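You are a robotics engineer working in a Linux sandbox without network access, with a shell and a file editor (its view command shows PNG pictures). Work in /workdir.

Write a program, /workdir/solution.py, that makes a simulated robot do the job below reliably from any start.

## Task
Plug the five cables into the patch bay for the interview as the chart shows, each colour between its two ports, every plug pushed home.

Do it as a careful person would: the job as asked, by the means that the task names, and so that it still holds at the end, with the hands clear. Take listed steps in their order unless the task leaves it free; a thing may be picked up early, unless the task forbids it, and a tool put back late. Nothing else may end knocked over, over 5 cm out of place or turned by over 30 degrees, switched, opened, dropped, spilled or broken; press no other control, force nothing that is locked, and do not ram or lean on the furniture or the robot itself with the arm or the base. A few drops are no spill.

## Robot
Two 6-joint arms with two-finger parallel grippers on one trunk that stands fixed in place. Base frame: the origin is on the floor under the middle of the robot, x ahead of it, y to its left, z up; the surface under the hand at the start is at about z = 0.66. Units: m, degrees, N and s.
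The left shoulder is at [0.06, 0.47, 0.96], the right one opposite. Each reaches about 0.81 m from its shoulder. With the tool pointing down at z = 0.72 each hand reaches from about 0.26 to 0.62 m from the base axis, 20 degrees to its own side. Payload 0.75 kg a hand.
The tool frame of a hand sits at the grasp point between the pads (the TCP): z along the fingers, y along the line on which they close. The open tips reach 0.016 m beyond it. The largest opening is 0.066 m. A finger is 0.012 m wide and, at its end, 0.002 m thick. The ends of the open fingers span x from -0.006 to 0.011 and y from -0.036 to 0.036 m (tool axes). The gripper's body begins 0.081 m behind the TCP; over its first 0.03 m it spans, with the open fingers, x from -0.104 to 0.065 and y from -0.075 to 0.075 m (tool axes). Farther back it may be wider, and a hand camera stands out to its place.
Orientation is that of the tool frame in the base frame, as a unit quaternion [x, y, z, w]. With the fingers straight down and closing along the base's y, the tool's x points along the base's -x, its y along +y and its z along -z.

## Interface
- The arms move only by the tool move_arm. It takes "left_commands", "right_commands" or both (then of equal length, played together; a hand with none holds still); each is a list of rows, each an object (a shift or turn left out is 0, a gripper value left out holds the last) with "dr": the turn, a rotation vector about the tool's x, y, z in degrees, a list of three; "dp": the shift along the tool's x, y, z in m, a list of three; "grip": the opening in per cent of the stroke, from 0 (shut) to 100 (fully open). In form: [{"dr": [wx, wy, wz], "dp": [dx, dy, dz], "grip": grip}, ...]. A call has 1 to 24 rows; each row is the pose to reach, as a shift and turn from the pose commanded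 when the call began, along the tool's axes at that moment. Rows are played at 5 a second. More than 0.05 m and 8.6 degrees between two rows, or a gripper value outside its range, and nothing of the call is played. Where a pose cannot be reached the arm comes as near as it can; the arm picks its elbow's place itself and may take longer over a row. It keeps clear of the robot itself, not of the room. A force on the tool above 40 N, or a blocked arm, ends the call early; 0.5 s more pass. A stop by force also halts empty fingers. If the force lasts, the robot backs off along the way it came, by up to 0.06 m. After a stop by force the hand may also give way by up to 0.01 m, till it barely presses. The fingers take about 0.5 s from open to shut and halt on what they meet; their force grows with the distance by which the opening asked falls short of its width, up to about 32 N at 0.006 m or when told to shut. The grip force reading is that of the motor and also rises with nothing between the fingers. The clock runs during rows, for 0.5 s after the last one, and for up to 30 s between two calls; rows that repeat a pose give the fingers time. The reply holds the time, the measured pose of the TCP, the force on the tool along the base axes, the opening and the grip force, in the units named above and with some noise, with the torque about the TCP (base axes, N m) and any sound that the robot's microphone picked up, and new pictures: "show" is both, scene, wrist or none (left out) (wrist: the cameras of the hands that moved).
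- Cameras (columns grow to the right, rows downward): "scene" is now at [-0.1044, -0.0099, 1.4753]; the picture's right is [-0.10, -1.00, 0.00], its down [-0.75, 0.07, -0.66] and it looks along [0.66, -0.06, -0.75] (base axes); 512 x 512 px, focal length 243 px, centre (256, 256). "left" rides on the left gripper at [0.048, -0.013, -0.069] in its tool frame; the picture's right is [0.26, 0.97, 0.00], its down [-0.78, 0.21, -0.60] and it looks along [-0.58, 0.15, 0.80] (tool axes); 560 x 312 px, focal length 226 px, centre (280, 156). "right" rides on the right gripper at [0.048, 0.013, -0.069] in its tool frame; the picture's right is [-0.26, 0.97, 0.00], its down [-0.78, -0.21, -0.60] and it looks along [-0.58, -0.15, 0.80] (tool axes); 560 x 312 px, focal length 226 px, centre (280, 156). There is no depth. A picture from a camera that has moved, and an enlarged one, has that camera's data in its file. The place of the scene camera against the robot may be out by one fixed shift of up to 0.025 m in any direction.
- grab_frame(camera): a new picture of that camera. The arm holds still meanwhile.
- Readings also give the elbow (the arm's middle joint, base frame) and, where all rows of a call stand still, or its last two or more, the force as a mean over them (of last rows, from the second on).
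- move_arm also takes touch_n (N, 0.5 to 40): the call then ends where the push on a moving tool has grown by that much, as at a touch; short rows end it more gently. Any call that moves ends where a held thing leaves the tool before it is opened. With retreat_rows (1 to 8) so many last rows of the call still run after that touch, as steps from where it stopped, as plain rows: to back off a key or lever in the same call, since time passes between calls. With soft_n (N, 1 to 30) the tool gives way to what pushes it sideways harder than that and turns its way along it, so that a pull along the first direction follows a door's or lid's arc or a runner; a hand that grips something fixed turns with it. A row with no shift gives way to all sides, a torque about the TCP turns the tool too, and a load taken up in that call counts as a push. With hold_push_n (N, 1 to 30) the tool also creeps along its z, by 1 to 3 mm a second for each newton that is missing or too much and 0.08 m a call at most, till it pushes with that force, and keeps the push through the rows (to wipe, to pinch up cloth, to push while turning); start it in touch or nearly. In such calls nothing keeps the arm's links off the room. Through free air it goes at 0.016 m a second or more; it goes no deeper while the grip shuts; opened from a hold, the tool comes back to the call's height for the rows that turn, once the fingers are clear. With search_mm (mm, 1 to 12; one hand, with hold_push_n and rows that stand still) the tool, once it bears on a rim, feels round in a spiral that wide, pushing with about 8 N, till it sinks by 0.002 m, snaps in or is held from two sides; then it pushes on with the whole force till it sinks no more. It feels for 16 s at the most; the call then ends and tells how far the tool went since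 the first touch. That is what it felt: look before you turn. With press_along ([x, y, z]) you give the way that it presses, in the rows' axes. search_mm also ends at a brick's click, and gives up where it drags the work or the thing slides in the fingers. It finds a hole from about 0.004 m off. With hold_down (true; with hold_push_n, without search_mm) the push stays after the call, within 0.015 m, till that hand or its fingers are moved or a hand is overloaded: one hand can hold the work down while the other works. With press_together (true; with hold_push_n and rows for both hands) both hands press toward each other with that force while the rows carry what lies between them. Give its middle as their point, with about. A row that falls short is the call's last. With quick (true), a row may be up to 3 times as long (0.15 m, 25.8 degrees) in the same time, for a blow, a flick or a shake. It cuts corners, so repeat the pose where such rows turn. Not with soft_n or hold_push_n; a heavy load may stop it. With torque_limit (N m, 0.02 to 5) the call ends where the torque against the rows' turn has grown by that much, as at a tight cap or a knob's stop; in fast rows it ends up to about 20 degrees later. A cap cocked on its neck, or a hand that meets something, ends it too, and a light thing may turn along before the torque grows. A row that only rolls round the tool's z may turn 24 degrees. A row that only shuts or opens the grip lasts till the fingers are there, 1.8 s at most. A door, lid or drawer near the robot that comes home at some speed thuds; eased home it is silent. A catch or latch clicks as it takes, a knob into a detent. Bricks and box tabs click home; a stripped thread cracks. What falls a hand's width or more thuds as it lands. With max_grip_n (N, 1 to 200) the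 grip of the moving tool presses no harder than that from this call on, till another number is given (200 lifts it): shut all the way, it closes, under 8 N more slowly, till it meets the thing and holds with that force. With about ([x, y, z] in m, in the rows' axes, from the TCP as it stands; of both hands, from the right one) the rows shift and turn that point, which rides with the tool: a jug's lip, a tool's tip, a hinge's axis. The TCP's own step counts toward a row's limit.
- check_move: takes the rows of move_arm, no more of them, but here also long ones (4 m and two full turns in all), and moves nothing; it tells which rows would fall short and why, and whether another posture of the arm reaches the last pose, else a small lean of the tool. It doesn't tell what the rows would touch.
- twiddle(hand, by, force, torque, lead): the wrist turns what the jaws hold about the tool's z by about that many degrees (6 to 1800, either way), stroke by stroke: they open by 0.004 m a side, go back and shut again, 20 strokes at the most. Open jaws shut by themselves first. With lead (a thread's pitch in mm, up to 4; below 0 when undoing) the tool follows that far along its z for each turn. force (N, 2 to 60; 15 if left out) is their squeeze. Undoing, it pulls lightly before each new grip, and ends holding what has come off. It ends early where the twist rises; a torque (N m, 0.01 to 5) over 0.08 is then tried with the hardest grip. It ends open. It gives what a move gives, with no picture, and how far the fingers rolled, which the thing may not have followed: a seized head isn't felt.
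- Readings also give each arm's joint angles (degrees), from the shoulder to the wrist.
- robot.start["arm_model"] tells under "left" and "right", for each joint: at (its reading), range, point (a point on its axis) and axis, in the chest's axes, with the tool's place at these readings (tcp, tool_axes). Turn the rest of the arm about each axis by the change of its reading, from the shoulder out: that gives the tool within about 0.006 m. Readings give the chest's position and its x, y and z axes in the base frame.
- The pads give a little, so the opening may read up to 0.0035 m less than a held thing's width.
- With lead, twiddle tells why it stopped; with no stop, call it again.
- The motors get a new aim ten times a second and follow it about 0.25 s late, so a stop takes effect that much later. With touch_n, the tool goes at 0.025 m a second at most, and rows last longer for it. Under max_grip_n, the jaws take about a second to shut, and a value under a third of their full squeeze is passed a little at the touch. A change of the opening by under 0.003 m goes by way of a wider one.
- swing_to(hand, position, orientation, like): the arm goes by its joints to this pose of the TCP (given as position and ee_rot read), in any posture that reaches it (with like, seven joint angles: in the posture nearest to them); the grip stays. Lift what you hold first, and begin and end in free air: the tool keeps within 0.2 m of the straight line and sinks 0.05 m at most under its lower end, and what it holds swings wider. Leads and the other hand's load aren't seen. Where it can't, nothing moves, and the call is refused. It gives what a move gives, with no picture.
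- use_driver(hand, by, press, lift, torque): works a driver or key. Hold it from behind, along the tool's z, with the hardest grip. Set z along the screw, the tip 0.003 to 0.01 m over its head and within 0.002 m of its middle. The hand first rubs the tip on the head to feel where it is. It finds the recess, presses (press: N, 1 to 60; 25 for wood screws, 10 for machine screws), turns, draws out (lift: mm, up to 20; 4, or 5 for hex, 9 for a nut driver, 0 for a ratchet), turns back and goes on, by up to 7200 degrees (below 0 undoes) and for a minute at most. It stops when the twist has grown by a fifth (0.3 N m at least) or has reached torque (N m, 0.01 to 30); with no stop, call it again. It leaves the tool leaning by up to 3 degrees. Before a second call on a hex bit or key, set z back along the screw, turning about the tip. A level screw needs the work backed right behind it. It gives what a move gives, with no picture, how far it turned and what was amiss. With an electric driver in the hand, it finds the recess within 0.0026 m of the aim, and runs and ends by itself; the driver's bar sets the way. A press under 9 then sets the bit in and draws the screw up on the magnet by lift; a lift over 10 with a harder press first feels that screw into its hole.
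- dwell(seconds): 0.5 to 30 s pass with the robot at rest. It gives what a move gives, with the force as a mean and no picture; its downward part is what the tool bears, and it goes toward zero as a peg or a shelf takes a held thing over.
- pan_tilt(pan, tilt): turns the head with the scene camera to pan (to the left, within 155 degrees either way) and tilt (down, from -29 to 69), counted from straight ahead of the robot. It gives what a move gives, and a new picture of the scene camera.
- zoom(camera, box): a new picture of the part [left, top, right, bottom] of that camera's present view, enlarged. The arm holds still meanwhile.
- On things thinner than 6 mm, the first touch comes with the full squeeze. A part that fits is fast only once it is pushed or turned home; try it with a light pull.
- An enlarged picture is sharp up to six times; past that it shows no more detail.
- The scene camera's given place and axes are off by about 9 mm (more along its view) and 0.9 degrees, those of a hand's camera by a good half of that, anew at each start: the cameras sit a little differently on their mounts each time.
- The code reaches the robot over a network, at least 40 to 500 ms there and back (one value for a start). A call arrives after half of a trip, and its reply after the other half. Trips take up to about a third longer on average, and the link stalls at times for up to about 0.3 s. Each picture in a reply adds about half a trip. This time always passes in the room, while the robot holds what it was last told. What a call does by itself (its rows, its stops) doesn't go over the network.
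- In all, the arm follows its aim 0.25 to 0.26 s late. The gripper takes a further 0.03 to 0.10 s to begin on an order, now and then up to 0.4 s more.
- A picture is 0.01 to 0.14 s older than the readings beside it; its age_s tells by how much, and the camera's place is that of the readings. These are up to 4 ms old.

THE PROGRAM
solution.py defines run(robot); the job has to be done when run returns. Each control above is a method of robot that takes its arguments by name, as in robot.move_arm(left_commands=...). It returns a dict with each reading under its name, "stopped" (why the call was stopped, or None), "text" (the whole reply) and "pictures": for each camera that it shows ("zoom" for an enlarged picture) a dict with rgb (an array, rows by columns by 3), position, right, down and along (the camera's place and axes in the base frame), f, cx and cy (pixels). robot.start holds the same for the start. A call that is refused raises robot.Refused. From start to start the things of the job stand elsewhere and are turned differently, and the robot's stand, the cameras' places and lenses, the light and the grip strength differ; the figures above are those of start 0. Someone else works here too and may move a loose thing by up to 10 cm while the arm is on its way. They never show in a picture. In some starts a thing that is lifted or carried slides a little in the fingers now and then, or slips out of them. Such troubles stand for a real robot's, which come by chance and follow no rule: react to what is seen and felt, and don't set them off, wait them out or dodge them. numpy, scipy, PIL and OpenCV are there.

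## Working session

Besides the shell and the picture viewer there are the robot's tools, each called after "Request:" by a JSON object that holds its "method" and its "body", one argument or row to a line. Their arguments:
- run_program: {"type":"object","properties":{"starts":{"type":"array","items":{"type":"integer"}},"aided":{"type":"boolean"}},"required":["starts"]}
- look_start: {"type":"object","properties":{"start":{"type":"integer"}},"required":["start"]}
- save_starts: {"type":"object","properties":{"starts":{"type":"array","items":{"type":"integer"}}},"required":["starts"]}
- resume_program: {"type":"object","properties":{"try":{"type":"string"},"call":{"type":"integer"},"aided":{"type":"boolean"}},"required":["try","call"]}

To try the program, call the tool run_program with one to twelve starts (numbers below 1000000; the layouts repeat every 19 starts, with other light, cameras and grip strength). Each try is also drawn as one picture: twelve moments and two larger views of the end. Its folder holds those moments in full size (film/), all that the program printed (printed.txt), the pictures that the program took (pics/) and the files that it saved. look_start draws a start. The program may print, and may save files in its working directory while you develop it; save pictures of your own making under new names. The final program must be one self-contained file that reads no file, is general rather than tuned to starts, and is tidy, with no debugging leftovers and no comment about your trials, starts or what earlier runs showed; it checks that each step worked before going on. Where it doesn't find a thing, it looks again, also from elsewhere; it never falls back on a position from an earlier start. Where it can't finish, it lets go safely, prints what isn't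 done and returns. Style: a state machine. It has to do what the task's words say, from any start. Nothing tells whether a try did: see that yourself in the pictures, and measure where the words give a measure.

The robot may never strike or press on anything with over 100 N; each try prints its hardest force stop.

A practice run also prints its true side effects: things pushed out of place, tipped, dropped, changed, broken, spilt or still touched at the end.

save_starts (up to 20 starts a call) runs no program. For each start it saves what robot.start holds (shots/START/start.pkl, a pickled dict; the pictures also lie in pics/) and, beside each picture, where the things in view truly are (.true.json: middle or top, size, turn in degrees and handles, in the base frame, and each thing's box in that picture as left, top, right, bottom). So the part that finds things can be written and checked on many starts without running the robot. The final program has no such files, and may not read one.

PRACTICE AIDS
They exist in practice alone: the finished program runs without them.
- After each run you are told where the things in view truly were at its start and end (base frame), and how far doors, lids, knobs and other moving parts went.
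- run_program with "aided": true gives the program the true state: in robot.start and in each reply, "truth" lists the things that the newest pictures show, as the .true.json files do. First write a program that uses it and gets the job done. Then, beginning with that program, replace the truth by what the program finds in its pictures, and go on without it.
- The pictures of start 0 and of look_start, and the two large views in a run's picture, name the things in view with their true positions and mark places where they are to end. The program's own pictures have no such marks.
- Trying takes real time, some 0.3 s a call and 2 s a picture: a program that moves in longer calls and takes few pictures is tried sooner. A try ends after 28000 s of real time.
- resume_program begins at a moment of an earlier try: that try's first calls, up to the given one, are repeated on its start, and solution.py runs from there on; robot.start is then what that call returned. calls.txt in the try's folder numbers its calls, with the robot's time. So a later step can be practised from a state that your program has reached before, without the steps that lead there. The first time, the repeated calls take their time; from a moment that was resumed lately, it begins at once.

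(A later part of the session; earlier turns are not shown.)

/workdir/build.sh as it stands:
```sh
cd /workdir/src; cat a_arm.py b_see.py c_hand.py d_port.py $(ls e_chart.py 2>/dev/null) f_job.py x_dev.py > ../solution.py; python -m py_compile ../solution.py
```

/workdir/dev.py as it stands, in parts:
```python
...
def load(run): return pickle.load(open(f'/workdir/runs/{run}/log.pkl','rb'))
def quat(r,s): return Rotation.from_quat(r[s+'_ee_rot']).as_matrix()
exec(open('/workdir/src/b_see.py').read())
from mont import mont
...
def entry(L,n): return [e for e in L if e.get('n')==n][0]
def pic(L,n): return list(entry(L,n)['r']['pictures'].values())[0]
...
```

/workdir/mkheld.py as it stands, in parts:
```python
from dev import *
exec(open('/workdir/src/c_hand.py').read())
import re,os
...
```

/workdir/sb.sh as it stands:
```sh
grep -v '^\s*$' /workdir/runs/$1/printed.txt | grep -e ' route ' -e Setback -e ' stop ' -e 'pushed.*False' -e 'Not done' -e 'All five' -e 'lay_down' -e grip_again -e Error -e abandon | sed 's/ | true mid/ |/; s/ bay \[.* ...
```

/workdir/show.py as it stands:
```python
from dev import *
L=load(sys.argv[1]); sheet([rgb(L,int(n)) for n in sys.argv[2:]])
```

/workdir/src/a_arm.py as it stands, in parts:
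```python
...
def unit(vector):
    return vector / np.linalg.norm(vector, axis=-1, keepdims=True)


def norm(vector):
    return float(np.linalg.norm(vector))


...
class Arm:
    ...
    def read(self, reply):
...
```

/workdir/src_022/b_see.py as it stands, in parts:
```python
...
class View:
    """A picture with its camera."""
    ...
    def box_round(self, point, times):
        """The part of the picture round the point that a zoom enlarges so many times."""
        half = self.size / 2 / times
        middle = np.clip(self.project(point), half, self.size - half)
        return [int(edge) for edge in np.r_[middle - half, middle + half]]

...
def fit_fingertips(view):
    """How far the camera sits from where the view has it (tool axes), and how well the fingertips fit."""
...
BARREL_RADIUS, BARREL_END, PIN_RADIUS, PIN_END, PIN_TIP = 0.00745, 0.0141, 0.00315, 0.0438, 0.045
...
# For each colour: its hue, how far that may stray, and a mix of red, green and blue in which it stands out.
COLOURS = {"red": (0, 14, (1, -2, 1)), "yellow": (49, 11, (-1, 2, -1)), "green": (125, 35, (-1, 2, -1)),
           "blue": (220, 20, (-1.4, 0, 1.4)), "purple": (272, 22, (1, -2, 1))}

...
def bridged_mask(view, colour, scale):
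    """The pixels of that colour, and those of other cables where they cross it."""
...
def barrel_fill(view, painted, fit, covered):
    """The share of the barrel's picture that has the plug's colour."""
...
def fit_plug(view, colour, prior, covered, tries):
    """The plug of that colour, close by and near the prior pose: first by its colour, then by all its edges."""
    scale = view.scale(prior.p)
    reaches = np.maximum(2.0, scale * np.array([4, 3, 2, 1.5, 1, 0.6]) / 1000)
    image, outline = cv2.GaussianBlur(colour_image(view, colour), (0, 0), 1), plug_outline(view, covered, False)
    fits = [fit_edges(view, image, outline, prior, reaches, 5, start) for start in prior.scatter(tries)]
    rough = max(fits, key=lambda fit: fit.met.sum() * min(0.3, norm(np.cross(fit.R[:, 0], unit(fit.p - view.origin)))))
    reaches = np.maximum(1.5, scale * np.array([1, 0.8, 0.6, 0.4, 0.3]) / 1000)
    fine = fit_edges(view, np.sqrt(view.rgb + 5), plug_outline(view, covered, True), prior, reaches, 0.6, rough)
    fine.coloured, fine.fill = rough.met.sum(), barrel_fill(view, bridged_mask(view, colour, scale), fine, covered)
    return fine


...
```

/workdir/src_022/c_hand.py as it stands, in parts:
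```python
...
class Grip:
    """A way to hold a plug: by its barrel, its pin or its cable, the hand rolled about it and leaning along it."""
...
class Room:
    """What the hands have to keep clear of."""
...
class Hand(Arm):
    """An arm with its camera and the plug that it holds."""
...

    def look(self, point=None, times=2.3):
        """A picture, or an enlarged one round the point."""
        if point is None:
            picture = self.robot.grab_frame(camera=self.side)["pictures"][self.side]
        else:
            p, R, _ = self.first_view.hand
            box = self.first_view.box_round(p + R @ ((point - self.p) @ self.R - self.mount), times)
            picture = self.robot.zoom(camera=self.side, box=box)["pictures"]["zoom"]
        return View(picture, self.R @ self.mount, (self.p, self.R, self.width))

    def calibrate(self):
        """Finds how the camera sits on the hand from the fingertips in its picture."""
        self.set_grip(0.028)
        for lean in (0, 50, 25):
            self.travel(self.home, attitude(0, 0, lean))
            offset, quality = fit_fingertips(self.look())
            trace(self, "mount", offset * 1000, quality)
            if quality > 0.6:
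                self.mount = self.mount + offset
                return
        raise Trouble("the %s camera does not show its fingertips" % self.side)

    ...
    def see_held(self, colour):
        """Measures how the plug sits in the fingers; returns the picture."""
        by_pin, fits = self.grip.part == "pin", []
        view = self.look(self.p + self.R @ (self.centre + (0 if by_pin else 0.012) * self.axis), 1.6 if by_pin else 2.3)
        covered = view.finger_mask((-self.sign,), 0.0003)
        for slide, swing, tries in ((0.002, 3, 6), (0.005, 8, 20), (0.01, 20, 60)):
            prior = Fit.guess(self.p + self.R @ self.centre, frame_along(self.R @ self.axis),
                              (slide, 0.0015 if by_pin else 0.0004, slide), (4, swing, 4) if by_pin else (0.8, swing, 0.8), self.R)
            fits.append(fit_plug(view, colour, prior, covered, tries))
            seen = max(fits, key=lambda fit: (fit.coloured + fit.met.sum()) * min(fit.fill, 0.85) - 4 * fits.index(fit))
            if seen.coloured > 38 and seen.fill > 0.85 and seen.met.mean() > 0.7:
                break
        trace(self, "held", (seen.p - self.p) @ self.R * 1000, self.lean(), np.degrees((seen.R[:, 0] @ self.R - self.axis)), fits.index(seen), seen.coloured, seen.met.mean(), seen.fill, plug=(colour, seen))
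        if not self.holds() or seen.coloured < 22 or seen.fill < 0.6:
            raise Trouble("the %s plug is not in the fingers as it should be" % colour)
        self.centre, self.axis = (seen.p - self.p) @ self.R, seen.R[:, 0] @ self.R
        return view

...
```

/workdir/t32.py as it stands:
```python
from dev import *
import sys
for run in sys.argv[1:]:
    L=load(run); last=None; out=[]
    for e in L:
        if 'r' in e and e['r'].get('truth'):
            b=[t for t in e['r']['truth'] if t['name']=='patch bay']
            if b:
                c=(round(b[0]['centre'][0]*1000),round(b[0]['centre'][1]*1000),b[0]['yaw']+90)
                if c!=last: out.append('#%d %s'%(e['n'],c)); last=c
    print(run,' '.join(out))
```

```bash
cd /workdir; python - <<'E'
p='src/c_hand.py'; s=open(p).read()
old=s[s.index('    def look(self, point=None, times=2.3):'):s.index('    def calibrate')]
new='''    def look(self, point=None, times=2.3):
        """A picture, or an enlarged one round the point. The arm settles on after a move, so its pose is renewed from the camera's."""
        first, (p, R, _) = self.first_view, self.first_view.hand
        if point is None:
            picture = self.robot.grab_frame(camera=self.side)["pictures"][self.side]
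        else:
            box = first.box_round(p + R @ ((point - self.p) @ self.R - self.mount), times)
            picture = self.robot.zoom(camera=self.side, box=box)["pictures"]["zoom"]
        view = View(picture)
        turned = view.axes @ first.axes.T
        self.p, self.R = view.origin + turned @ (p - first.origin), turned @ R
        view.origin, view.hand = view.origin + self.R @ self.mount, (self.p, self.R, self.width)
        return view

'''
s=s.replace(old,new)
s=s.replace("(slide, 0.0015 if by_pin else 0.0004, slide)","(slide, 0.0015 if by_pin else slide / 5, slide)")
open(p,'w').write(s)
p='src/b_see.py'; s=open(p).read()
s=s.replace('"green": (125, 35,','"green": (122, 40,').replace('"purple": (272, 22,','"purple": (279, 33,')
open(p,'w').write(s)
E
python - <<'E'
from dev import *
L=load('023_start12'); p=pic(L,167); print({k:v for k,v in p.items() if k!='rgb'})
st=L[0]['start']; print({k:v for k,v in st['pictures']['right'].items() if k!='rgb'}, st['right_position'], st['right_ee_rot'])
# creep: camera-derived pose against the reading before and against the last step
import collections
for run in ('023_start12','022_start6'):
  L=load(run); st=L[0]['start']; F={s:(View(st['pictures'][s]),np.array(st[s+'_position']),quat(st,s)) for s in ('left','right')}
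  last={}; prev={}; out=collections.defaultdict(list); lastp={}
  for e in L:
    if 'n' not in e: continue
    for side in ('left','right'):
        if side+'_commands' in e['args'] or e['args'].get('hand')==side: prev[side]=last.get(side); last[side]=e; lastp[side]=None
    side=e['args'].get('camera')
    if side in F and prev.get(side):
        v=View(list(e['r']['pictures'].values())[0]); f,p0,R0=F[side]; T=v.axes@f.axes.T; p=v.origin+T@(p0-f.origin)
        r=np.array(last[side]['r'][side+'_position']); d=(p-r)*1000; step=r-np.array(prev[side]['r'][side+'_position'])
        kind=last[side]['call']+(' big' if norm(step)>0.01 else ' small')
        out[kind].append(np.r_[d,d@unit(step+1e-9)])
        if lastp[side] is not None: out['between pictures'].append(np.r_[(p-lastp[side])*1000,0])
        lastp[side]=p
  for k,a in out.items(): a=np.array(a); print(run,k,len(a),'mean',a.mean(0).round(2),'sd',a.std(0).round(2))
E
```

```text
{'position': array([ 0.2661, -0.0655,  0.8424]), 'right': array([0.2261, 0.9678, 0.1108]), 'down': array([ 0.3351, -0.184 ,  0.9241]), 'along': array([ 0.9146, -0.1717, -0.3659]), 'f': 518.9, 'cx': 230.7, 'cy': 172.1, 'age_s': 0.036}
{'position': array([ 0.3239, -0.1779,  1.0955]), 'right': array([ 0.2504,  0.9681, -0.0112]), 'down': array([ 0.7827, -0.1956,  0.5908]), 'along': array([ 0.5698, -0.1567, -0.8068]), 'f': 226.2, 'cx': 280.0, 'cy': 156.0, 'age_s': 0.035} [0.3702, -0.192, 1.025] [-0.002, 1.0, -0.005, -0.005]
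023_start12 swing_to big 45 mean [ 0.32  0.12 -0.3   0.49] sd [0.63 0.79 0.53 0.52]
023_start12 move_arm big 130 mean [ 0.31  0.   -0.2   0.38] sd [0.48 0.66 0.5  0.52]
023_start12 between pictures 37 mean [ 0.03 -0.04  0.05  0.  ] sd [0.13 0.12 0.1  0.  ]
023_start12 move_arm small 37 mean [ 0.21  0.01 -0.42  0.53] sd [0.42 0.77 0.43 0.54]
022_start6 swing_to big 62 mean [ 0.36 -0.02  0.06  0.17] sd [0.74 0.5  0.42 0.53]
022_start6 move_arm big 87 mean [ 0.23 -0.06  0.    0.31] sd [0.37 0.45 0.4  0.34]
022_start6 between pictures 27 mean [ 0.09 -0.04  0.11  0.  ] sd [0.14 0.17 0.17 0.  ]
022_start6 move_arm small 37 mean [ 0.21 -0.05  0.11  0.28] sd [0.34 0.37 0.36 0.42]
022_start6 swing_to small 2 mean [ 0.62 -0.36 -0.12  0.1 ] sd [0.05 0.06 0.   0.  ]
```

```bash
cd /workdir; cat > t35.py <<'E'
from dev import *
exec(open('/workdir/src/c_hand.py').read())
class Fake:
    def grab_frame(s,camera): return {'pictures':{camera:s.pic}}
    def zoom(s,camera,box): return {'pictures':{'zoom':s.pic}}
last=[None]
def trace(hand,tag,*v,**k):
    if tag=='held': last[0]=v
for run in sys.argv[1:]:
    L=load(run); S=pickle.load(open('heldset/%s.pkl'%run,'rb')); f=Fake(); f.start=L[0]['start']; H={}
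    for side in ('left','right'):
        h=H[side]=Hand(f,side,Room())
        e=[e for e in L if e.get('call')=='grab_frame' and e['args']['camera']==side][0]
        h.width=entry(L,e['n']-1)['r'][side+'_grip_width']; f.pic=e['r']['pictures'][side]
        h.mount,q=fit_fingertips(h.look())
    del L
    prev={}; bad=[]; jumps=[]; oldj=[]; ys=[]; oys=[]; st=[]
    for s in S:
        h=H[s['side']]; h.p,h.R,h.width=s['hand']; f.pic=s['pic']
        fresh=not(s['side'] in prev and np.allclose(prev[s['side']],s['prior'][0]))
        if fresh: h.grip=Grip(s['part'],0,0,False); h.centre,h.axis=s['prior']
        prev[s['side']]=s['got'][0] if s['ok'] else s['prior'][0]
        c=h.centre+PIN_TIP*h.axis
        try:
            h.see_held(s['colour']); st.append(last[0][3:])
            if s['part']=='barrel':
                ys.append(h.centre[1]*1000); oys.append(s['got'][0][1]*1000)
                if not fresh: jumps.append(norm(np.cross(h.centre+PIN_TIP*h.axis-c,h.axis))*1000); oldj.append(norm(np.cross(s['got'][0]+PIN_TIP*s['got'][1]-s['prior'][0]-PIN_TIP*s['prior'][1],h.axis))*1000)
        except Trouble: bad.append((s['n'],s['ok'],np.round(last[0][3:],2)))
    st=np.array(st,float)
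    print(run,'bad',bad,'y sd new/old %.2f %.2f'%(np.std(ys),np.std(oys)),'mean %.2f'%np.mean(ys),'tip jump p50/p95 new',np.percentile(jumps,[50,95]).round(2),'old',np.percentile(oldj,[50,95]).round(2),'min coloured %.0f fill %.2f'%(st[:,1].min(),st[:,3].min()),flush=True)
E
(python t35.py 023_start12 022_start6 019_start7 018_start4 > /tmp/a.txt 2>&1 &  python t35.py 023_start6 022_start8 019_start6 020_start15 > /tmp/b.txt 2>&1; wait); cat /tmp/a.txt /tmp/b.txt
```

```text
023_start12 bad [(639, False, array([ 0.  , 40.91,  0.73,  0.51])), (642, False, array([ 0.  , 40.41,  0.71,  0.57])), (652, False, array([ 0.  , 43.36,  0.7 ,  0.47])), (689, False, array([ 0.  , 36.86,  0.56,  0.55])), (702, False, array([ 0.  , 32.58,  0.59,  0.56]))] y sd new/old 0.08 0.60 mean -0.07 tip jump p50/p95 new [0.2 0.8] old [0.84 4.19] min coloured 29 fill 0.60
022_start6 bad [] y sd new/old 0.15 0.39 mean -0.18 tip jump p50/p95 new [0.25 0.67] old [0.67 1.45] min coloured 36 fill 0.64
019_start7 bad [] y sd new/old 0.31 0.47 mean -0.27 tip jump p50/p95 new [0.24 0.71] old [0.58 3.39] min coloured 35 fill 0.73
018_start4 bad [] y sd new/old 0.30 0.42 mean 0.02 tip jump p50/p95 new [0.19 0.64] old [0.83 1.93] min coloured 28 fill 0.88
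023_start6 bad [] y sd new/old 0.16 0.45 mean -0.20 tip jump p50/p95 new [0.15 0.72] old [0.83 2.41] min coloured 37 fill 0.69
022_start8 bad [] y sd new/old 0.24 0.49 mean -0.11 tip jump p50/p95 new [0.13 1.54] old [0.81 2.87] min coloured 37 fill 0.90
019_start6 bad [] y sd new/old 0.16 0.53 mean -0.19 tip jump p50/p95 new [0.22 0.61] old [ 0.64 21.53] min coloured 40 fill 0.81
020_start15 bad [] y sd new/old 0.33 0.62 mean 0.54 tip jump p50/p95 new [0.11 0.35] old [0.57 1.93] min coloured 44 fill 0.67
```

```bash
cd /workdir; python - <<'E'
p='src/b_see.py'; s=open(p).read()
s=s.replace('''    fine.coloured, fine.fill = rough.met.sum(), barrel_fill(view, bridged_mask(view, colour, scale), fine, covered)
''','''    painted = bridged_mask(view, colour, scale)
    sheen = (view.hsv[1] < 0.4) & (image > 0.25 * np.median(image[painted])) if painted.any() else painted
    fine.coloured, fine.fill = rough.met.sum(), barrel_fill(view, painted | sheen, fine, covered)
''')
open(p,'w').write(s)
p='src/c_hand.py'; s=open(p).read()
s=s.replace("seen.coloured < 22 or seen.fill < 0.6:","seen.coloured < 22 or seen.fill < 0.5:")
open(p,'w').write(s)
E
(python t35.py 023_start12 022_start6  > /tmp/a.txt 2>&1 &  python t35.py 023_start6 020_start15 > /tmp/b.txt 2>&1; wait); cat /tmp/a.txt /tmp/b.txt
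```

```text
023_start12 bad [] y sd new/old 0.07 0.59 mean -0.07 tip jump p50/p95 new [0.2  0.73] old [0.8 3.6] min coloured 31 fill 0.76
022_start6 bad [] y sd new/old 0.15 0.39 mean -0.18 tip jump p50/p95 new [0.25 0.67] old [0.67 1.45] min coloured 36 fill 0.70
023_start6 bad [] y sd new/old 0.16 0.45 mean -0.20 tip jump p50/p95 new [0.15 0.72] old [0.83 2.41] min coloured 37 fill 0.76
020_start15 bad [] y sd new/old 0.33 0.62 mean 0.54 tip jump p50/p95 new [0.11 0.35] old [0.57 1.93] min coloured 44 fill 0.72
```

```bash
cd /workdir; sh build.sh
```

```text
(no output)
```

Request:
{"method": "run_program", "body": {
  "starts": [32,33,35,36,37,38],
  "aided": true
}}

```text
start 32: the program ran to its end; ended at 753 s after 631 calls; force stops 0; side effects: none; picture: runs/024_start32/film.png
truly, at the start (base frame, m): red patch cable middle [0.323, 0.468, 0.667]; red jack plug middle [0.466, 0.505, 0.671], turned -83.0 degrees; red jack plug middle [0.471, 0.465, 0.671], turned -83.0 degrees; blue patch cable middle [0.332, 0.391, 0.667]; blue jack plug middle [0.475, 0.428, 0.671], turned -83.0 degrees; blue jack plug middle [0.479, 0.388, 0.671], turned -83.0 degrees; yellow patch cable middle [0.341, 0.314, 0.667]; yellow jack plug middle [0.484, 0.35, 0.671], turned -83.0 degrees; yellow jack plug middle [0.488, 0.31, 0.671], turned -83.0 degrees; green patch cable middle [0.401, -0.34, 0.667]; green jack plug middle [0.544, -0.301, 0.671], turned -82.0 degrees; green jack plug middle [0.549, -0.34, 0.671], turned -82.0 degrees; purple patch cable middle [0.412, -0.418, 0.667]; purple jack plug middle [0.554, -0.378, 0.671], turned -82.0 degrees; purple jack plug middle [0.56, -0.418, 0.671], turned -82.0 degrees; wide cable tray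 middle [0.368, 0.395, 0.666], turned -83.0 degrees
truly, at the end (base frame, m): red patch cable middle [0.311, -0.01, 0.679]; red jack plug middle [0.442, 0.005, 0.705], turned -89.0 degrees; red jack plug middle [0.443, -0.067, 0.705], turned -98.0 degrees; blue patch cable middle [0.307, -0.01, 0.679]; blue jack plug middle [0.442, 0.04, 0.705], turned -88.0 degrees; blue jack plug middle [0.443, -0.031, 0.705], turned -89.0 degrees; yellow patch cable middle [0.341, -0.031, 0.682]; yellow jack plug middle [0.441, 0.076, 0.705], turned -88.0 degrees; yellow jack plug middle [0.446, -0.139, 0.705], turned -89.0 degrees; green patch cable middle [0.332, -0.002, 0.693]; green jack plug middle [0.44, 0.112, 0.705], turned -88.0 degrees; green jack plug middle [0.445, -0.103, 0.705], turned -89.0 degrees; purple patch cable middle [0.359, -0.013, 0.696]; purple jack plug middle [0.438, 0.148, 0.705], turned -89.0 degrees; purple jack plug middle [0.446, -0.175, 0.705], turned -89.0 degrees; wide cable tray middle [0.369, 0.395, 0.666], turned -83.0 degrees

start 33: the program ran to its end; ended at 788 s after 671 calls; force stops 0; side effects: none; picture: runs/024_start33/film.png
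truly, at the start (base frame, m): red patch cable middle [0.377, 0.398, 0.667]; red jack plug middle [0.525, 0.394, 0.671], turned -99.0 degrees; red jack plug middle [0.518, 0.354, 0.671], turned -99.0 degrees; blue patch cable middle [0.364, 0.321, 0.667]; blue jack plug middle [0.512, 0.317, 0.671], turned -99.0 degrees; blue jack plug middle [0.505, 0.277, 0.671], turned -99.0 degrees; yellow patch cable middle [0.352, 0.244, 0.667]; yellow jack plug middle [0.499, 0.24, 0.671], turned -99.0 degrees; yellow jack plug middle [0.493, 0.2, 0.671], turned -99.0 degrees; green patch cable middle [0.391, -0.462, 0.667]; green jack plug middle [0.535, -0.426, 0.671], turned -84.0 degrees; green jack plug middle [0.539, -0.466, 0.671], turned -84.0 degrees; purple patch cable middle [0.4, -0.539, 0.667]; purple jack plug middle [0.543, -0.504, 0.671], turned -84.0 degrees; purple jack plug middle [0.547, -0.544, 0.671], turned -84.0 degrees; patch bay middle [0.565, -0.11, 0.704], turned -90.0 degrees
truly, at the end (base frame, m): red patch cable middle [0.347, -0.118, 0.686]; red jack plug middle [0.482, -0.093, 0.705], turned -144.0 degrees; red jack plug middle [0.483, -0.165, 0.705], turned -95.0 degrees; blue patch cable middle [0.351, -0.111, 0.681]; blue jack plug middle [0.482, -0.057, 0.705], turned 106.0 degrees; blue jack plug middle [0.482, -0.129, 0.705], turned 91.0 degrees; yellow patch cable middle [0.37, -0.134, 0.678]; yellow jack plug middle [0.483, -0.237, 0.705], turned 90.0 degrees; yellow jack plug middle [0.482, -0.021, 0.705], turned -114.0 degrees; green patch cable middle [0.375, -0.094, 0.688]; green jack plug middle [0.482, 0.015, 0.705], turned -89.0 degrees; green jack plug middle [0.482, -0.201, 0.705], turned -90.0 degrees; purple patch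 cable middle [0.41, -0.139, 0.704]; purple jack plug middle [0.481, 0.051, 0.705], turned -89.0 degrees; purple jack plug middle [0.484, -0.272, 0.705], turned -90.0 degrees; narrow cable tray middle [0.432, -0.497, 0.666], turned -84.0 degrees

start 35: the program ran to its end; ended at 791 s after 670 calls; force stops 0; side effects: none; picture: runs/024_start35/film.png
truly, at the start (base frame, m): red patch cable middle [0.421, 0.395, 0.667]; red jack plug middle [0.565, 0.428, 0.671], turned -85.0 degrees; red jack plug middle [0.568, 0.388, 0.671], turned -85.0 degrees; blue patch cable middle [0.427, 0.317, 0.667]; blue jack plug middle [0.571, 0.35, 0.671], turned -85.0 degrees; blue jack plug middle [0.575, 0.31, 0.671], turned -85.0 degrees; yellow patch cable middle [0.434, 0.24, 0.667]; yellow jack plug middle [0.578, 0.272, 0.671], turned -85.0 degrees; yellow jack plug middle [0.582, 0.232, 0.671], turned -85.0 degrees; green patch cable middle [0.392, -0.447, 0.667]; green jack plug middle [0.54, -0.447, 0.671], turned -98.0 degrees; green jack plug middle [0.534, -0.487, 0.671], turned -98.0 degrees; purple patch cable middle [0.382, -0.525, 0.667]; purple jack plug middle [0.529, -0.525, 0.671], turned -98.0 degrees; purple jack plug middle [0.524, -0.564, 0.671], turned -98.0 degrees; wide cable tray middle [0.464, 0.321, 0.666], turned -85.0 degrees
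truly, at the end (base frame, m): red patch cable middle [0.354, -0.087, 0.679]; red jack plug middle [0.48, -0.09, 0.705], turned 97.0 degrees; red jack plug middle [0.48, -0.162, 0.705], turned -91.0 degrees; blue patch cable middle [0.348, -0.094, 0.679]; blue jack plug middle [0.482, -0.054, 0.705], turned 96.0 degrees; blue jack plug middle [0.481, -0.126, 0.705], turned 90.0 degrees; yellow patch cable middle [0.369, -0.127, 0.681]; yellow jack plug middle [0.482, -0.018, 0.705], turned -90.0 degrees; yellow jack plug middle [0.48, -0.234, 0.705], turned -91.0 degrees; green patch cable middle [0.371, -0.09, 0.687]; green jack plug middle [0.482, 0.018, 0.705], turned -90.0 degrees; green jack plug middle [0.48, -0.198, 0.705], turned -91.0 degrees; purple patch cable middle [0.398, -0.104, 0.696]; purple jack plug middle [0.482, 0.054, 0.705], turned -90.0 degrees; purple jack plug middle [0.48, -0.27, 0.705], turned -91.0 degrees; narrow cable tray middle [0.428, -0.488, 0.666], turned -97.0 degrees

start 36: the program ran to its end; ended at 1282 s after 1056 calls; force stops 1, the hardest at 40 N; side effects: none; picture: runs/024_start36/film.png
truly, at the start (base frame, m): red patch cable middle [0.354, 0.338, 0.667]; red jack plug middle [0.5, 0.358, 0.671], turned -90.0 degrees; red jack plug middle [0.5, 0.318, 0.671], turned -90.0 degrees; blue patch cable middle [0.354, 0.26, 0.667]; blue jack plug middle [0.5, 0.28, 0.671], turned -90.0 degrees; blue jack plug middle [0.5, 0.24, 0.671], turned -90.0 degrees; yellow patch cable middle [0.354, 0.182, 0.667]; yellow jack plug middle [0.5, 0.202, 0.671], turned -90.0 degrees; yellow jack plug middle [0.5, 0.162, 0.671], turned -90.0 degrees; green patch cable middle [0.415, -0.428, 0.667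]; green jack plug middle [0.561, -0.41, 0.671], turned -91.0 degrees; green jack plug middle [0.561, -0.45, 0.671], turned -91.0 degrees; purple patch cable middle [0.414, -0.506, 0.667]; purple jack plug middle [0.56, -0.488, 0.671], turned -91.0 degrees; purple jack plug middle [0.56, -0.528, 0.671], turned -91.0 degrees; patch bay middle [0.565, -0.11, 0.704], turned -90.0 degrees
truly, at the end (base frame, m): red patch cable middle [0.351, -0.135, 0.686]; red jack plug middle [0.485, -0.087, 0.705], turned 104.0 degrees; red jack plug middle [0.483, -0.16, 0.705], turned 89.0 degrees; blue patch cable middle [0.351, -0.084, 0.676]; blue jack plug middle [0.486, -0.052, 0.705], turned 128.0 degrees; blue jack plug middle [0.484, -0.123, 0.705], turned -97.0 degrees; yellow patch cable middle [0.388, -0.123, 0.68]; yellow jack plug middle [0.486, -0.016, 0.705], turned -101.0 degrees; yellow jack plug middle [0.481, -0.231, 0.705], turned -93.0 degrees; green patch cable middle [0.405, -0.125, 0.696]; green jack plug middle [0.487, 0.021, 0.705], turned -92.0 degrees; green jack plug middle [0.482, -0.195, 0.705], turned -92.0 degrees; purple patch cable middle [0.451, -0.081, 0.715]; purple jack plug middle [0.488, 0.056, 0.705], turned 89.0 degrees; purple jack plug middle [0.48, -0.267, 0.705], turned -92.0 degrees; narrow cable tray middle [0.451, -0.467, 0.666], turned -91.0 degrees

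start 37: the program ran to its end; ended at 892 s after 713 calls; force stops 0; side effects: none; picture: runs/024_start37/film.png
truly, at the start (base frame, m): red patch cable middle [0.407, 0.354, 0.667]; red jack plug middle [0.553, 0.371, 0.671], turned -91.0 degrees; red jack plug middle [0.553, 0.331, 0.671], turned -91.0 degrees; blue patch cable middle [0.405, 0.276, 0.667]; blue jack plug middle [0.552, 0.293, 0.671], turned -91.0 degrees; blue jack plug middle [0.551, 0.253, 0.671], turned -91.0 degrees; yellow patch cable middle [0.403, 0.199, 0.667]; yellow jack plug middle [0.55, 0.215, 0.671], turned -91.0 degrees; yellow jack plug middle [0.549, 0.175, 0.671], turned -91.0 degrees; green patch cable middle [0.342, -0.454, 0.667]; green jack plug middle [0.485, -0.416, 0.671], turned -83.0 degrees; green jack plug middle [0.49, -0.456, 0.671], turned -83.0 degrees; purple patch cable middle [0.352, -0.531, 0.667]; purple jack plug middle [0.494, -0.493, 0.671], turned -83.0 degrees; purple jack plug middle [0.499, -0.533, 0.671], turned -83.0 degrees; patch bay middle [0.515, -0.11, 0.704], turned -90.0 degrees
truly, at the end (base frame, m): red patch cable middle [0.309, -0.102, 0.688]; red jack plug middle [0.439, -0.082, 0.705], turned -93.0 degrees; red jack plug middle [0.435, -0.154, 0.705], turned -105.0 degrees; blue patch cable middle [0.302, -0.088, 0.681]; blue jack plug middle [0.44, -0.047, 0.705], turned -93.0 degrees; blue jack plug middle [0.437, -0.118, 0.705], turned -93.0 degrees; yellow patch cable middle [0.328, -0.113, 0.684]; yellow jack plug middle [0.442, -0.011, 0.705], turned -92.0 degrees; yellow jack plug middle [0.431, -0.226, 0.705], turned -93.0 degrees; green patch cable middle [0.339, -0.079, 0.697]; green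 jack plug middle [0.444, 0.025, 0.705], turned -92.0 degrees; green jack plug middle [0.433, -0.19, 0.705], turned -93.0 degrees; purple patch cable middle [0.354, -0.096, 0.698]; purple jack plug middle [0.446, 0.061, 0.705], turned -93.0 degrees; purple jack plug middle [0.429, -0.262, 0.705], turned -93.0 degrees; narrow cable tray middle [0.383, -0.488, 0.666], turned -83.0 degrees

start 38: the program ran to its end; ended at 950 s after 685 calls; force stops 0; side effects: none; picture: runs/024_start38/film.png
truly, at the start (base frame, m): red patch cable middle [0.359, 0.361, 0.667]; red jack plug middle [0.502, 0.4, 0.671], turned -83.0 degrees; red jack plug middle [0.507, 0.36, 0.671], turned -83.0 degrees; blue patch cable middle [0.369, 0.283, 0.667]; blue jack plug middle [0.512, 0.322, 0.671], turned -83.0 degrees; blue jack plug middle [0.517, 0.283, 0.671], turned -83.0 degrees; yellow patch cable middle [0.379, 0.206, 0.667]; yellow jack plug middle [0.522, 0.245, 0.671], turned -83.0 degrees; yellow jack plug middle [0.527, 0.205, 0.671], turned -83.0 degrees; green patch cable middle [0.411, -0.474, 0.667]; green jack plug middle [0.557, -0.5, 0.671], turned -92.0 degrees; purple patch cable middle [0.408, -0.552, 0.667]; purple jack plug middle [0.555, -0.538, 0.671], turned -92.0 degrees; purple jack plug middle [0.554, -0.578, 0.671], turned -92.0 degrees; patch bay middle [0.565, -0.11, 0.704], turned -90.0 degrees; wide cable tray middle [0.405, 0.288, 0.666], turned -83.0 degrees
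truly, at the end (base frame, m): red patch cable middle [0.346, -0.136, 0.688]; red jack plug middle [0.481, -0.093, 0.705], turned 96.0 degrees; red jack plug middle [0.481, -0.165, 0.705], turned 91.0 degrees; blue patch cable middle [0.349, -0.085, 0.678]; blue jack plug middle [0.48, -0.057, 0.705], turned 100.0 degrees; blue jack plug middle [0.481, -0.129, 0.705], turned 91.0 degrees; yellow patch cable middle [0.383, -0.131, 0.68]; yellow jack plug middle [0.48, -0.021, 0.705], turned -122.0 degrees; yellow jack plug middle [0.481, -0.237, 0.705], turned -148.0 degrees; green patch cable middle [0.405, -0.138, 0.695]; green jack plug middle [0.48, 0.015, 0.705], turned -90.0 degrees; green jack plug middle [0.481, -0.201, 0.705], turned -90.0 degrees; purple patch cable middle [0.413, -0.143, 0.704]; purple jack plug middle [0.48, 0.051, 0.705], turned 91.0 degrees; purple jack plug middle [0.481, -0.272, 0.705], turned -91.0 degrees; narrow cable tray middle [0.448, -0.515, 0.666], turned -92.0 degrees
```

```bash
cd /workdir; for s in 32 33 35 36 37 38; do echo == $s; sh sb.sh 024_start$s 120 | grep -v -E '^[0-9]+ #[0-9]+ [lr] (red|blue|yellow|green|purple) '; done; python t32.py 024_start32 024_start33 024_start35 024_start36 024_start37 024_start38; grep -h ' pushed ' runs/024_*/printed.txt | awk '{print $6, ($5>12)}' | sort | uniq -c
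```

```text
== 32
544 #450 r stop the force on the tool changed by as much as was asked; the commanded pose now l
All five cables are plugged in as the chart shows.
== 33
524 #448 r stop out of reach
525 #450 r stop out of reach
All five cables are plugged in as the chart shows.
== 35
All five cables are plugged in as the chart shows.
== 36
Setback in pick: something is in the fingers' way to the yellow plug
Setback in pick: something is in the fingers' way to the blue plug
Setback in pick: something is in the fingers' way to the blue plug
276 #230 l stop the force on the tool changed by as much as was asked; the commanded pose now li
454 #371 l stop the force on the tool changed by as much as was asked; the commanded pose now li
908 #744 l pushed 1.244 False | [0.2 1.6 2.0] yaw -1 tilt 0
920 #753 l pushed 0.4914 False | [0.2 2.6 1.0] yaw 0 tilt 0
935 #766 l pushed 1.376 False | [0.2 1.6 1.0] yaw -1 tilt 0
946 #774 l pushed 0.9675 False | [0.2 2.6 1.0] yaw -1 tilt 0
955 #782 l pushed 1.018 False | [0.2 0.6 2.0] yaw 0 tilt 0
Setback in insert: the purple plug does not enter its port
982 #806 l pushed 2.108 False | [0.2 2.6 1.0] yaw 0 tilt 0
994 #815 l pushed 1.241 False | [0.2 0.6 3.0] yaw 1 tilt 0
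1004 #823 l pushed 1.134 False | [-0.8 3.6 0.0] yaw 1 tilt 0
1014 #831 l pushed 0.8536 False | [-0.8 3.6 1.0] yaw 0 tilt 0
1032 #846 l pushed 1.955 False | [0.2 1.6 1.0] yaw -1 tilt 0
Setback in insert: the purple plug does not enter its port
Setback in insert: the purple plug does not line up with its port
1079 #892 - === lay_down 
1163 #955 - === grip_again 
1208 #986 l stop the force on the tool passed its limit at 40 N (the readings are from after the 
1208 #987 l pushed 31.84 False | [30.8 -0.4 0.0] yaw 0 tilt 1
1216 #993 - === grip_again 
1237 #1014 l pushed 32.46 False | [29.8 -0.4 0.0] yaw 0 tilt 0
1244 #1020 - === grip_again 
1275 #1044 l pushed 32.15 False | [30.8 1.6 1.0] yaw -2 tilt -2
All five cables are plugged in as the chart shows.
== 37
80 #67 l tug yellow [0.542 0.167 0.670] [0.395 0.142 0.668] 5 [-0.110 0.040 0.000] [46.4 42.1 94.2 -5.6 40.4 57.3]
92 #74 l stop the force on the tool changed by as much as was asked; the commanded pose now li
Setback in pick: the yellow plug is not where it was
124 #99 l tug yellow [0.544 0.167 0.668] [0.392 0.142 0.668] 5 [-0.110 0.040 0.000] [46.7 42.0 94.6 -5.7 40.2 57.8]
136 #106 l stop the force on the tool changed by as much as was asked; the commanded pose now li
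All five cables are plugged in as the chart shows.
== 38
637 #461 r stop the force on the tool changed by as much as was asked; the commanded pose now l
700 #509 r stop the force on the tool changed by as much as was asked; the commanded pose now l
Setback in pick: something is in the fingers' way to the green plug
All five cables are plugged in as the chart shows.
024_start32 #9 (515, -10, 0.0) #128 (516, -10, 0.0) #132 (519, -12, 1.0) #184 (519, -11, 1.0) #253 (521, -13, 2.0) #305 (521, -11, 1.0) #374 (521, -12, 1.0) #376 (523, -13, 2.0) #431 (524, -14, 3.0) #502 (525, -13, 2.0) #550 (526, -13, 2.0) #620 (528, -12, 1.0)
024_start33 #1 (565, -110, 0.0) #155 (566, -111, 0.0) #551 (566, -110, 0.0) #553 (567, -110, 0.0) #602 (568, -110, 0.0)
024_start35 #3 (565, -110, 0.0) #61 (565, -109, 0.0) #538 (566, -109, 0.0) #656 (566, -109, -1.0)
024_start36 #1 (565, -110, 0.0) #612 (567, -109, -1.0) #947 (568, -109, -1.0) #984 (568, -108, -1.0) #1042 (569, -108, -1.0)
024_start37 #1 (515, -110, 0.0) #58 (516, -109, 0.0) #230 (516, -109, -1.0) #232 (517, -108, -1.0) #555 (518, -107, -2.0) #557 (521, -106, -2.0) #695 (522, -105, -3.0) #697 (523, -105, -3.0)
024_start38 #1 (565, -110, 0.0) #622 (566, -110, 0.0)
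     10 False 0
      3 False 1
     60 True 1
```

```bash
cd /workdir; awk '$1>=850 && $1<=960' runs/024_start36/printed.txt | grep -e held -e follow -e lined -e pushed -e ' bay ' -e route | sed 's/ bay \[0.5.*//' | cut -c1-170 | head -50; awk '$1>=1130' runs/024_start36/printed.txt | grep -e 'push' -e 'gap 1 ' -e 'gap 2 ' -e '===' -e stop | sed 's/ bay \[0.5.*//' | cut -c1-130 | tail -52
```

```text
859 #703 r held [31.9 -0.1 6.4] 5 [-0.031 -0.043 -0.365] 0 66.41 0.7946 1 | true-seen [-1.6 2.6 0.1]
866 #706 r held [31.9 -0.4 7.4] 4.633 [-0.1 0.5 -1.3] 0 65.29 0.7802 1 | true-seen [-25.4 3.0 -17.2]
884 #722 l held [1.2 0.2 7.9] 32 [1.3 0.2 2.0] 0 45.76 0.6617 1 | true-seen [2.3 12.1 -6.9]
887 #724 l bay [-10.9 1.8 11.9] [-0.2 -1.6 -5.2] 137 0.7967 79.48
889 #726 l bay [-8.1 -0.8 14.0] [0.0 -1.3 -4.6] 126.7 0.8333 57.95
891 #728 l bay [-3.1 5.5 9.4] [0.9 -1.5 -3.1] 174.6 0.7936 89.48
891 #729 l held [1.2 0.1 7.7] 34.39 [0.124 0.027 0.180] 0 43.8 0.7544 1 | true-seen [-1.6 7.7 -7.9]
894 #731 l follow [-3.7 0.3 -1.9] [0.308 0.054 -0.136] 12.44 0.8291
896 #734 l follow [-1.4 0.1 -1.0] [-0.149 0.002 0.012] 16.18 0.5392
896 #735 l held [1.2 0.1 7.7] 34.61 [-0.154 -0.231 -0.223] 0 51.55 0.795 1 | true-seen [-1.0 13.5 -6.1]
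896 #735 l follow [0.044 -0.007 0.216] [-0.014 0.001 0.003] 7.874 0.3579
900 #738 l held [1.5 -0.1 7.1] 34.34 [0.331 0.239 0.479] 0 53.76 0.6639 1 | true-seen [-0.1 13.2 -5.9]
900 #738 l follow [0.050 -0.007 0.199] [0.003 0.000 -0.001] 6.983 0.3036
900 #738 l lined [-4.5 -0.3 -0.2] [0.429 -0.882] False | true mid [-5.8 4.6 1.0] yaw 0 tilt -1
908 #744 l pushed 1.244 False | true mid [0.2 1.6 2.0] yaw -1 tilt 0
911 #747 l held [1.5 -0.1 7.0] 34.92 [0.293 -0.089 0.416] 0 51.23 0.6898 1 | true-seen [0.1 13.4 -6.2]
911 #747 l follow [0.052 -0.007 0.215] [0.015 -0.000 -0.004] 6.922 0.3296
911 #747 l lined [-4.7 0.2 0.2] [0.228 -0.632] False | true mid [-5.8 5.6 1.0] yaw 0 tilt -1
920 #753 l pushed 0.4914 False | true mid [0.2 2.6 1.0] yaw 0 tilt 0
925 #758 l held [1.5 -0.0 7.1] 35.43 [-0.047 -0.278 -0.066] 0 49.02 0.664 1 | true-seen [0.5 14.0 -6.6]
925 #758 l follow [0.025 -0.004 0.110] [-0.001 0.000 0.000] 6.999 0.3043
925 #758 l lined [-4.1 -0.6 0.1] [-0.307 0.033] False | true mid [-4.8 5.6 0.0] yaw 1 tilt 0
935 #766 l pushed 1.376 False | true mid [0.2 1.6 1.0] yaw -1 tilt 0
937 #768 l held [1.6 -0.1 6.8] 35.35 [0.146 -0.070 0.204] 0 53.23 0.6836 1 | true-seen [0.4 14.0 -5.9]
937 #768 l follow [-0.030 0.004 -0.128] [0.015 -0.001 -0.004] 6.829 0.3252
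937 #768 l lined [-4.0 -0.6 0.3] [-0.268 -0.075] False | true mid [-4.8 5.6 1.0] yaw 1 tilt 0
946 #774 l pushed 0.9675 False | true mid [0.2 2.6 1.0] yaw -1 tilt 0
947 #776 l held [1.5 -0.0 7.0] 35.6 [-0.040 0.027 -0.056] 0 49.39 0.6653 1 | true-seen [0.4 14.1 -6.4]
947 #776 l follow [0.008 -0.001 0.035] [0.002 -0.000 -0.000] 6.981 0.3491
947 #776 l lined [-4.0 -0.6 0.8] [-0.108 -0.019] False | true mid [-4.8 5.6 1.0] yaw 1 tilt 0
955 #782 l pushed 1.018 False | true mid [0.2 0.6 2.0] yaw 0 tilt 0
960 #785 l held [1.6 -0.0 7.2] 35.53 [-0.232 -0.047 -0.328] 0 48.56 0.6955 0.9836 | true-seen [0.3 14.3 -7.1]
1138 #938 l push 1.5 [8.8 0.5 0.0] [-4.4 3.1 1.9] 
1139 #939 l push 3 [10.7 0.4 -0.1] [-7.0 6.2 2.6] 
1140 #940 l push 3 [13.5 0.5 0.1] [-7.4 4.0 1.7] 
1140 #941 l push 3 [15.7 0.6 -0.1] [-8.3 6.7 3.0] 
1142 #942 l push 4 [16.0 0.7 -0.0] [-8.8 6.3 2.6] 
1144 #943 l push 6 [17.8 1.1 2.3] [-13.9 5.5 2.1] 
1145 #944 l push 6 [18.0 1.0 1.5] [-15.9 6.9 4.8] 
1148 #945 l push 8 [19.8 0.6 1.5] [-17.3 7.0 5.0] 
1149 #946 l push 8 [20.1 0.6 1.3] [-16.1 6.4 5.4] 
1152 #947 l push 10 [27.8 1.3 2.1] [-11.7 2.9 -1.7] 
1153 #948 l push 10 [30.0 1.0 1.2] [-20.3 10.4 6.8] snap
1156 #949 l pushed 29.98 True | true mid [29.2 -0.4 0.0] yaw 0 tilt -1
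1156 #949 - === release 
1161 #953 - === inspect 
1163 #955 - gap 2 green [9.3 0.4 -0.0] 52.7 0.8541
1163 #955 - gap 1 purple [-4.0 -0.1 -0.0] 48.25 1
1163 #955 - === choose 
1163 #955 - === grip_again 
1187 #978 l push 4 [28.2 -2.9 1.8] [-13.4 9.0 10.6] 
1190 #979 l push 6 [28.6 -2.7 4.6] [-12.6 4.9 6.7] 
1193 #980 l push 8 [28.6 -3.4 4.9] [-18.0 6.2 10.7] 
1196 #981 l push 10 [28.6 -3.2 5.2] [-19.4 7.8 10.8] 
1199 #982 l push 12 [29.1 -2.9 4.6] [-22.9 8.5 12.8] 
1202 #983 l push 14 [29.6 -2.3 4.5] [-25.8 8.9 11.4] 
1206 #984 l push 16 [31.3 -2.3 4.2] [-29.3 10.0 14.5] 
1206 #985 l push 16 [31.7 -2.4 3.8] [-31.6 12.8 17.7] 
1208 #986 l stop stopped in row 3 (left hand): the force on the tool passed its limit at 40 N (the readings are from after the 
1208 #986 l push 16 [31.8 -2.5 3.7] [-2.4 1.0 6.5] 
1208 #987 l pushed 31.84 False | true mid [30.8 -0.4 0.0] yaw 0 tilt 1
1208 #987 - === release 
1214 #991 - === inspect 
1216 #993 - gap 2 green [3.1 0.2 0.0] 69.21 1
1216 #993 - gap 1 purple [0.578 0.051 -0.021] 62.75 1
1216 #993 - === choose 
1216 #993 - === grip_again 
1237 #1014 l pushed 32.46 False | true mid [29.8 -0.4 0.0] yaw 0 tilt 0
1237 #1014 - === release 
1242 #1018 - === inspect 
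1244 #1020 - gap 2 green [3.7 0.5 0.0] 64.72 1
1244 #1020 - gap 1 purple [0.912 0.095 0.001] 63.55 1
1244 #1020 - === choose 
1244 #1020 - === grip_again 
1267 #1041 l push 4 [30.5 -2.1 -1.6] [-5.0 -1.0 -0.1] 
1270 #1042 l push 6 [30.6 -2.0 0.4] [-8.9 1.5 -3.5] 
1273 #1043 l push 8 [32.2 -0.8 0.7] [-10.6 1.2 -5.2] 
1275 #1044 l pushed 32.15 False | true mid [30.8 1.6 1.0] yaw -2 tilt -2
1275 #1044 - === release 
1280 #1048 - === inspect 
1282 #1050 - gap 2 green [1.8 0.2 -0.0] 70.6 1
1282 #1050 - gap 1 purple [1.3 0.3 -0.0] 58.87 1
1282 #1050 - === choose 
1282 #1050 - === finish 
```

```bash
cd /workdir; python show.py 024_start36 728 731 734 738 955 993
```

```text
(no output)
```

View /workdir/m.png

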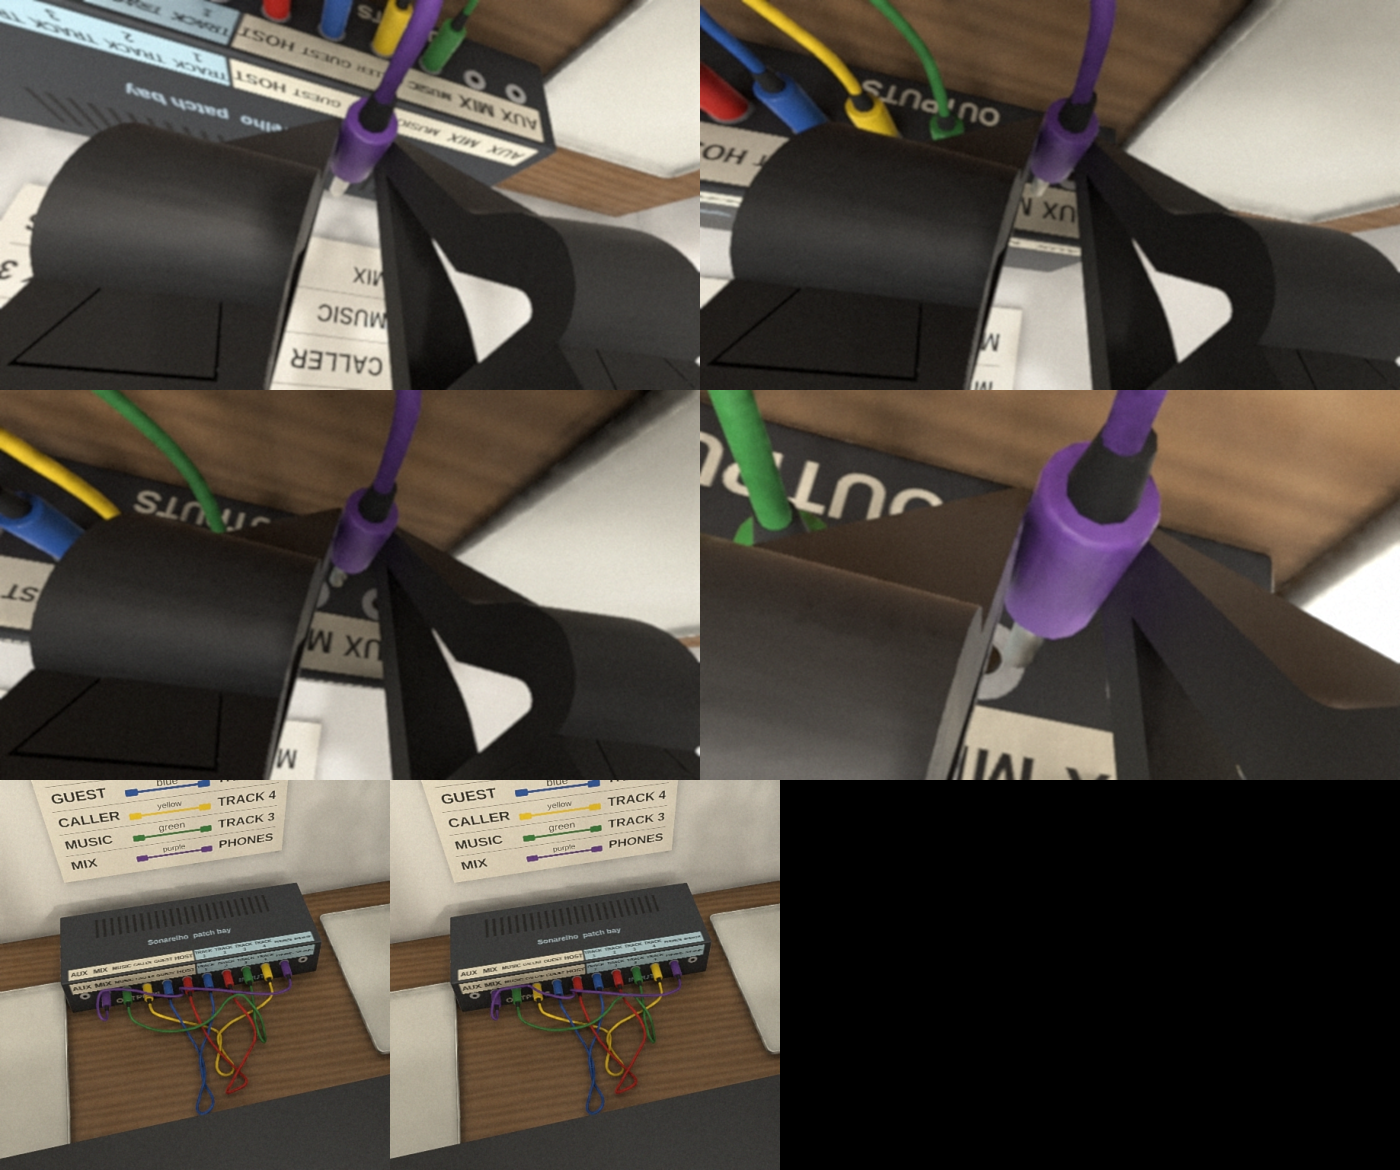

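```bash
cd /workdir; python - <<'E'
from dev import *
import re,os
for f in sorted(glob.glob('shots/*/start.pkl'))[:40]:
    st=pickle.load(open(f,'rb')); out=[]
    for s in ('left','right'):
        v=View(st['pictures'][s]); R=quat(st,s); out.append(((v.origin-np.array(st[s+'_position']))@R*1000).round().astype(int).tolist()+[round(v.f)])
    print(f.split('/')[1],out,end=' | ')
print()
E
for r in runs/02[34]_*; do echo -n "$r "; grep ' mount ' $r/printed.txt | cut -d' ' -f3,5-8 | tr '\n' ' '; echo -n ' follow weak: '; grep ' follow ' $r/printed.txt | awk '$(NF-1)<14' | wc -l; done
```

```text
0 [[48, -13, -70, 226], [47, 14, -70, 226]] | 1 [[48, -13, -70, 226], [47, 14, -70, 226]] | 10 [[48, -13, -70, 226], [48, 14, -70, 226]] | 11 [[48, -13, -70, 226], [46, 13, -68, 226]] | 12 [[48, -12, -70, 226], [47, 14, -70, 226]] | 13 [[48, -13, -70, 226], [48, 12, -70, 226]] | 14 [[48, -13, -70, 226], [47, 11, -70, 226]] | 15 [[48, -13, -70, 226], [48, 14, -70, 226]] | 16 [[48, -12, -70, 226], [47, 13, -70, 226]] | 17 [[47, -12, -70, 226], [47, 13, -70, 226]] | 18 [[48, -13, -70, 226], [47, 13, -70, 226]] | 2 [[48, -13, -70, 226], [48, 12, -70, 226]] | 3 [[48, -13, -70, 226], [48, 12, -70, 226]] | 4 [[48, -13, -70, 226], [50, 13, -68, 226]] | 5 [[48, -13, -70, 226], [48, 13, -70, 226]] | 6 [[48, -13, -70, 226], [48, 12, -70, 226]] | 7 [[48, -13, -70, 226], [47, 13, -70, 226]] | 8 [[48, -13, -70, 226], [47, 13, -70, 226]] | 9 [[48, -13, -70, 226], [47, 14, -70, 226]] | 
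runs/023_start12 l [-4.7 4.1 11.8] 0.8436 r [-0.9 -7.4 6.7] 0.9179  follow weak: 0
runs/023_start6 l [-10.3 3.5 1.9] 0.8687 r [-5.2 4.0 -1.4] 0.7866  follow weak: 9
runs/024_start32 l [4.3 -2.6 -6.1] 0.7314 r [-0.2 0.0 3.3] 0.8409  follow weak: 0
runs/024_start33 l [-6.1 -2.9 -10.8] 0.8222 r [-6.8 2.9 1.0] 0.8445  follow weak: 2
runs/024_start35 l [-8.2 -2.7 -2.4] 0.6994 r [-3.9 -0.4 2.9] 0.8128  follow weak: 0
runs/024_start36 l [-8.1 -0.8 -2.9] 0.6729 r [-4.9 -1.4 -2.5] 0.8958  follow weak: 25
runs/024_start37 l [-9.0 -1.1 2.9] 0.7962 r [1.4 -3.7 -10.6] 0.8911  follow weak: 1
runs/024_start38 l [5.2 -5.9 0.4] 0.7687 r [-4.4 1.9 -2.8] 0.8336  follow weak: 2
```

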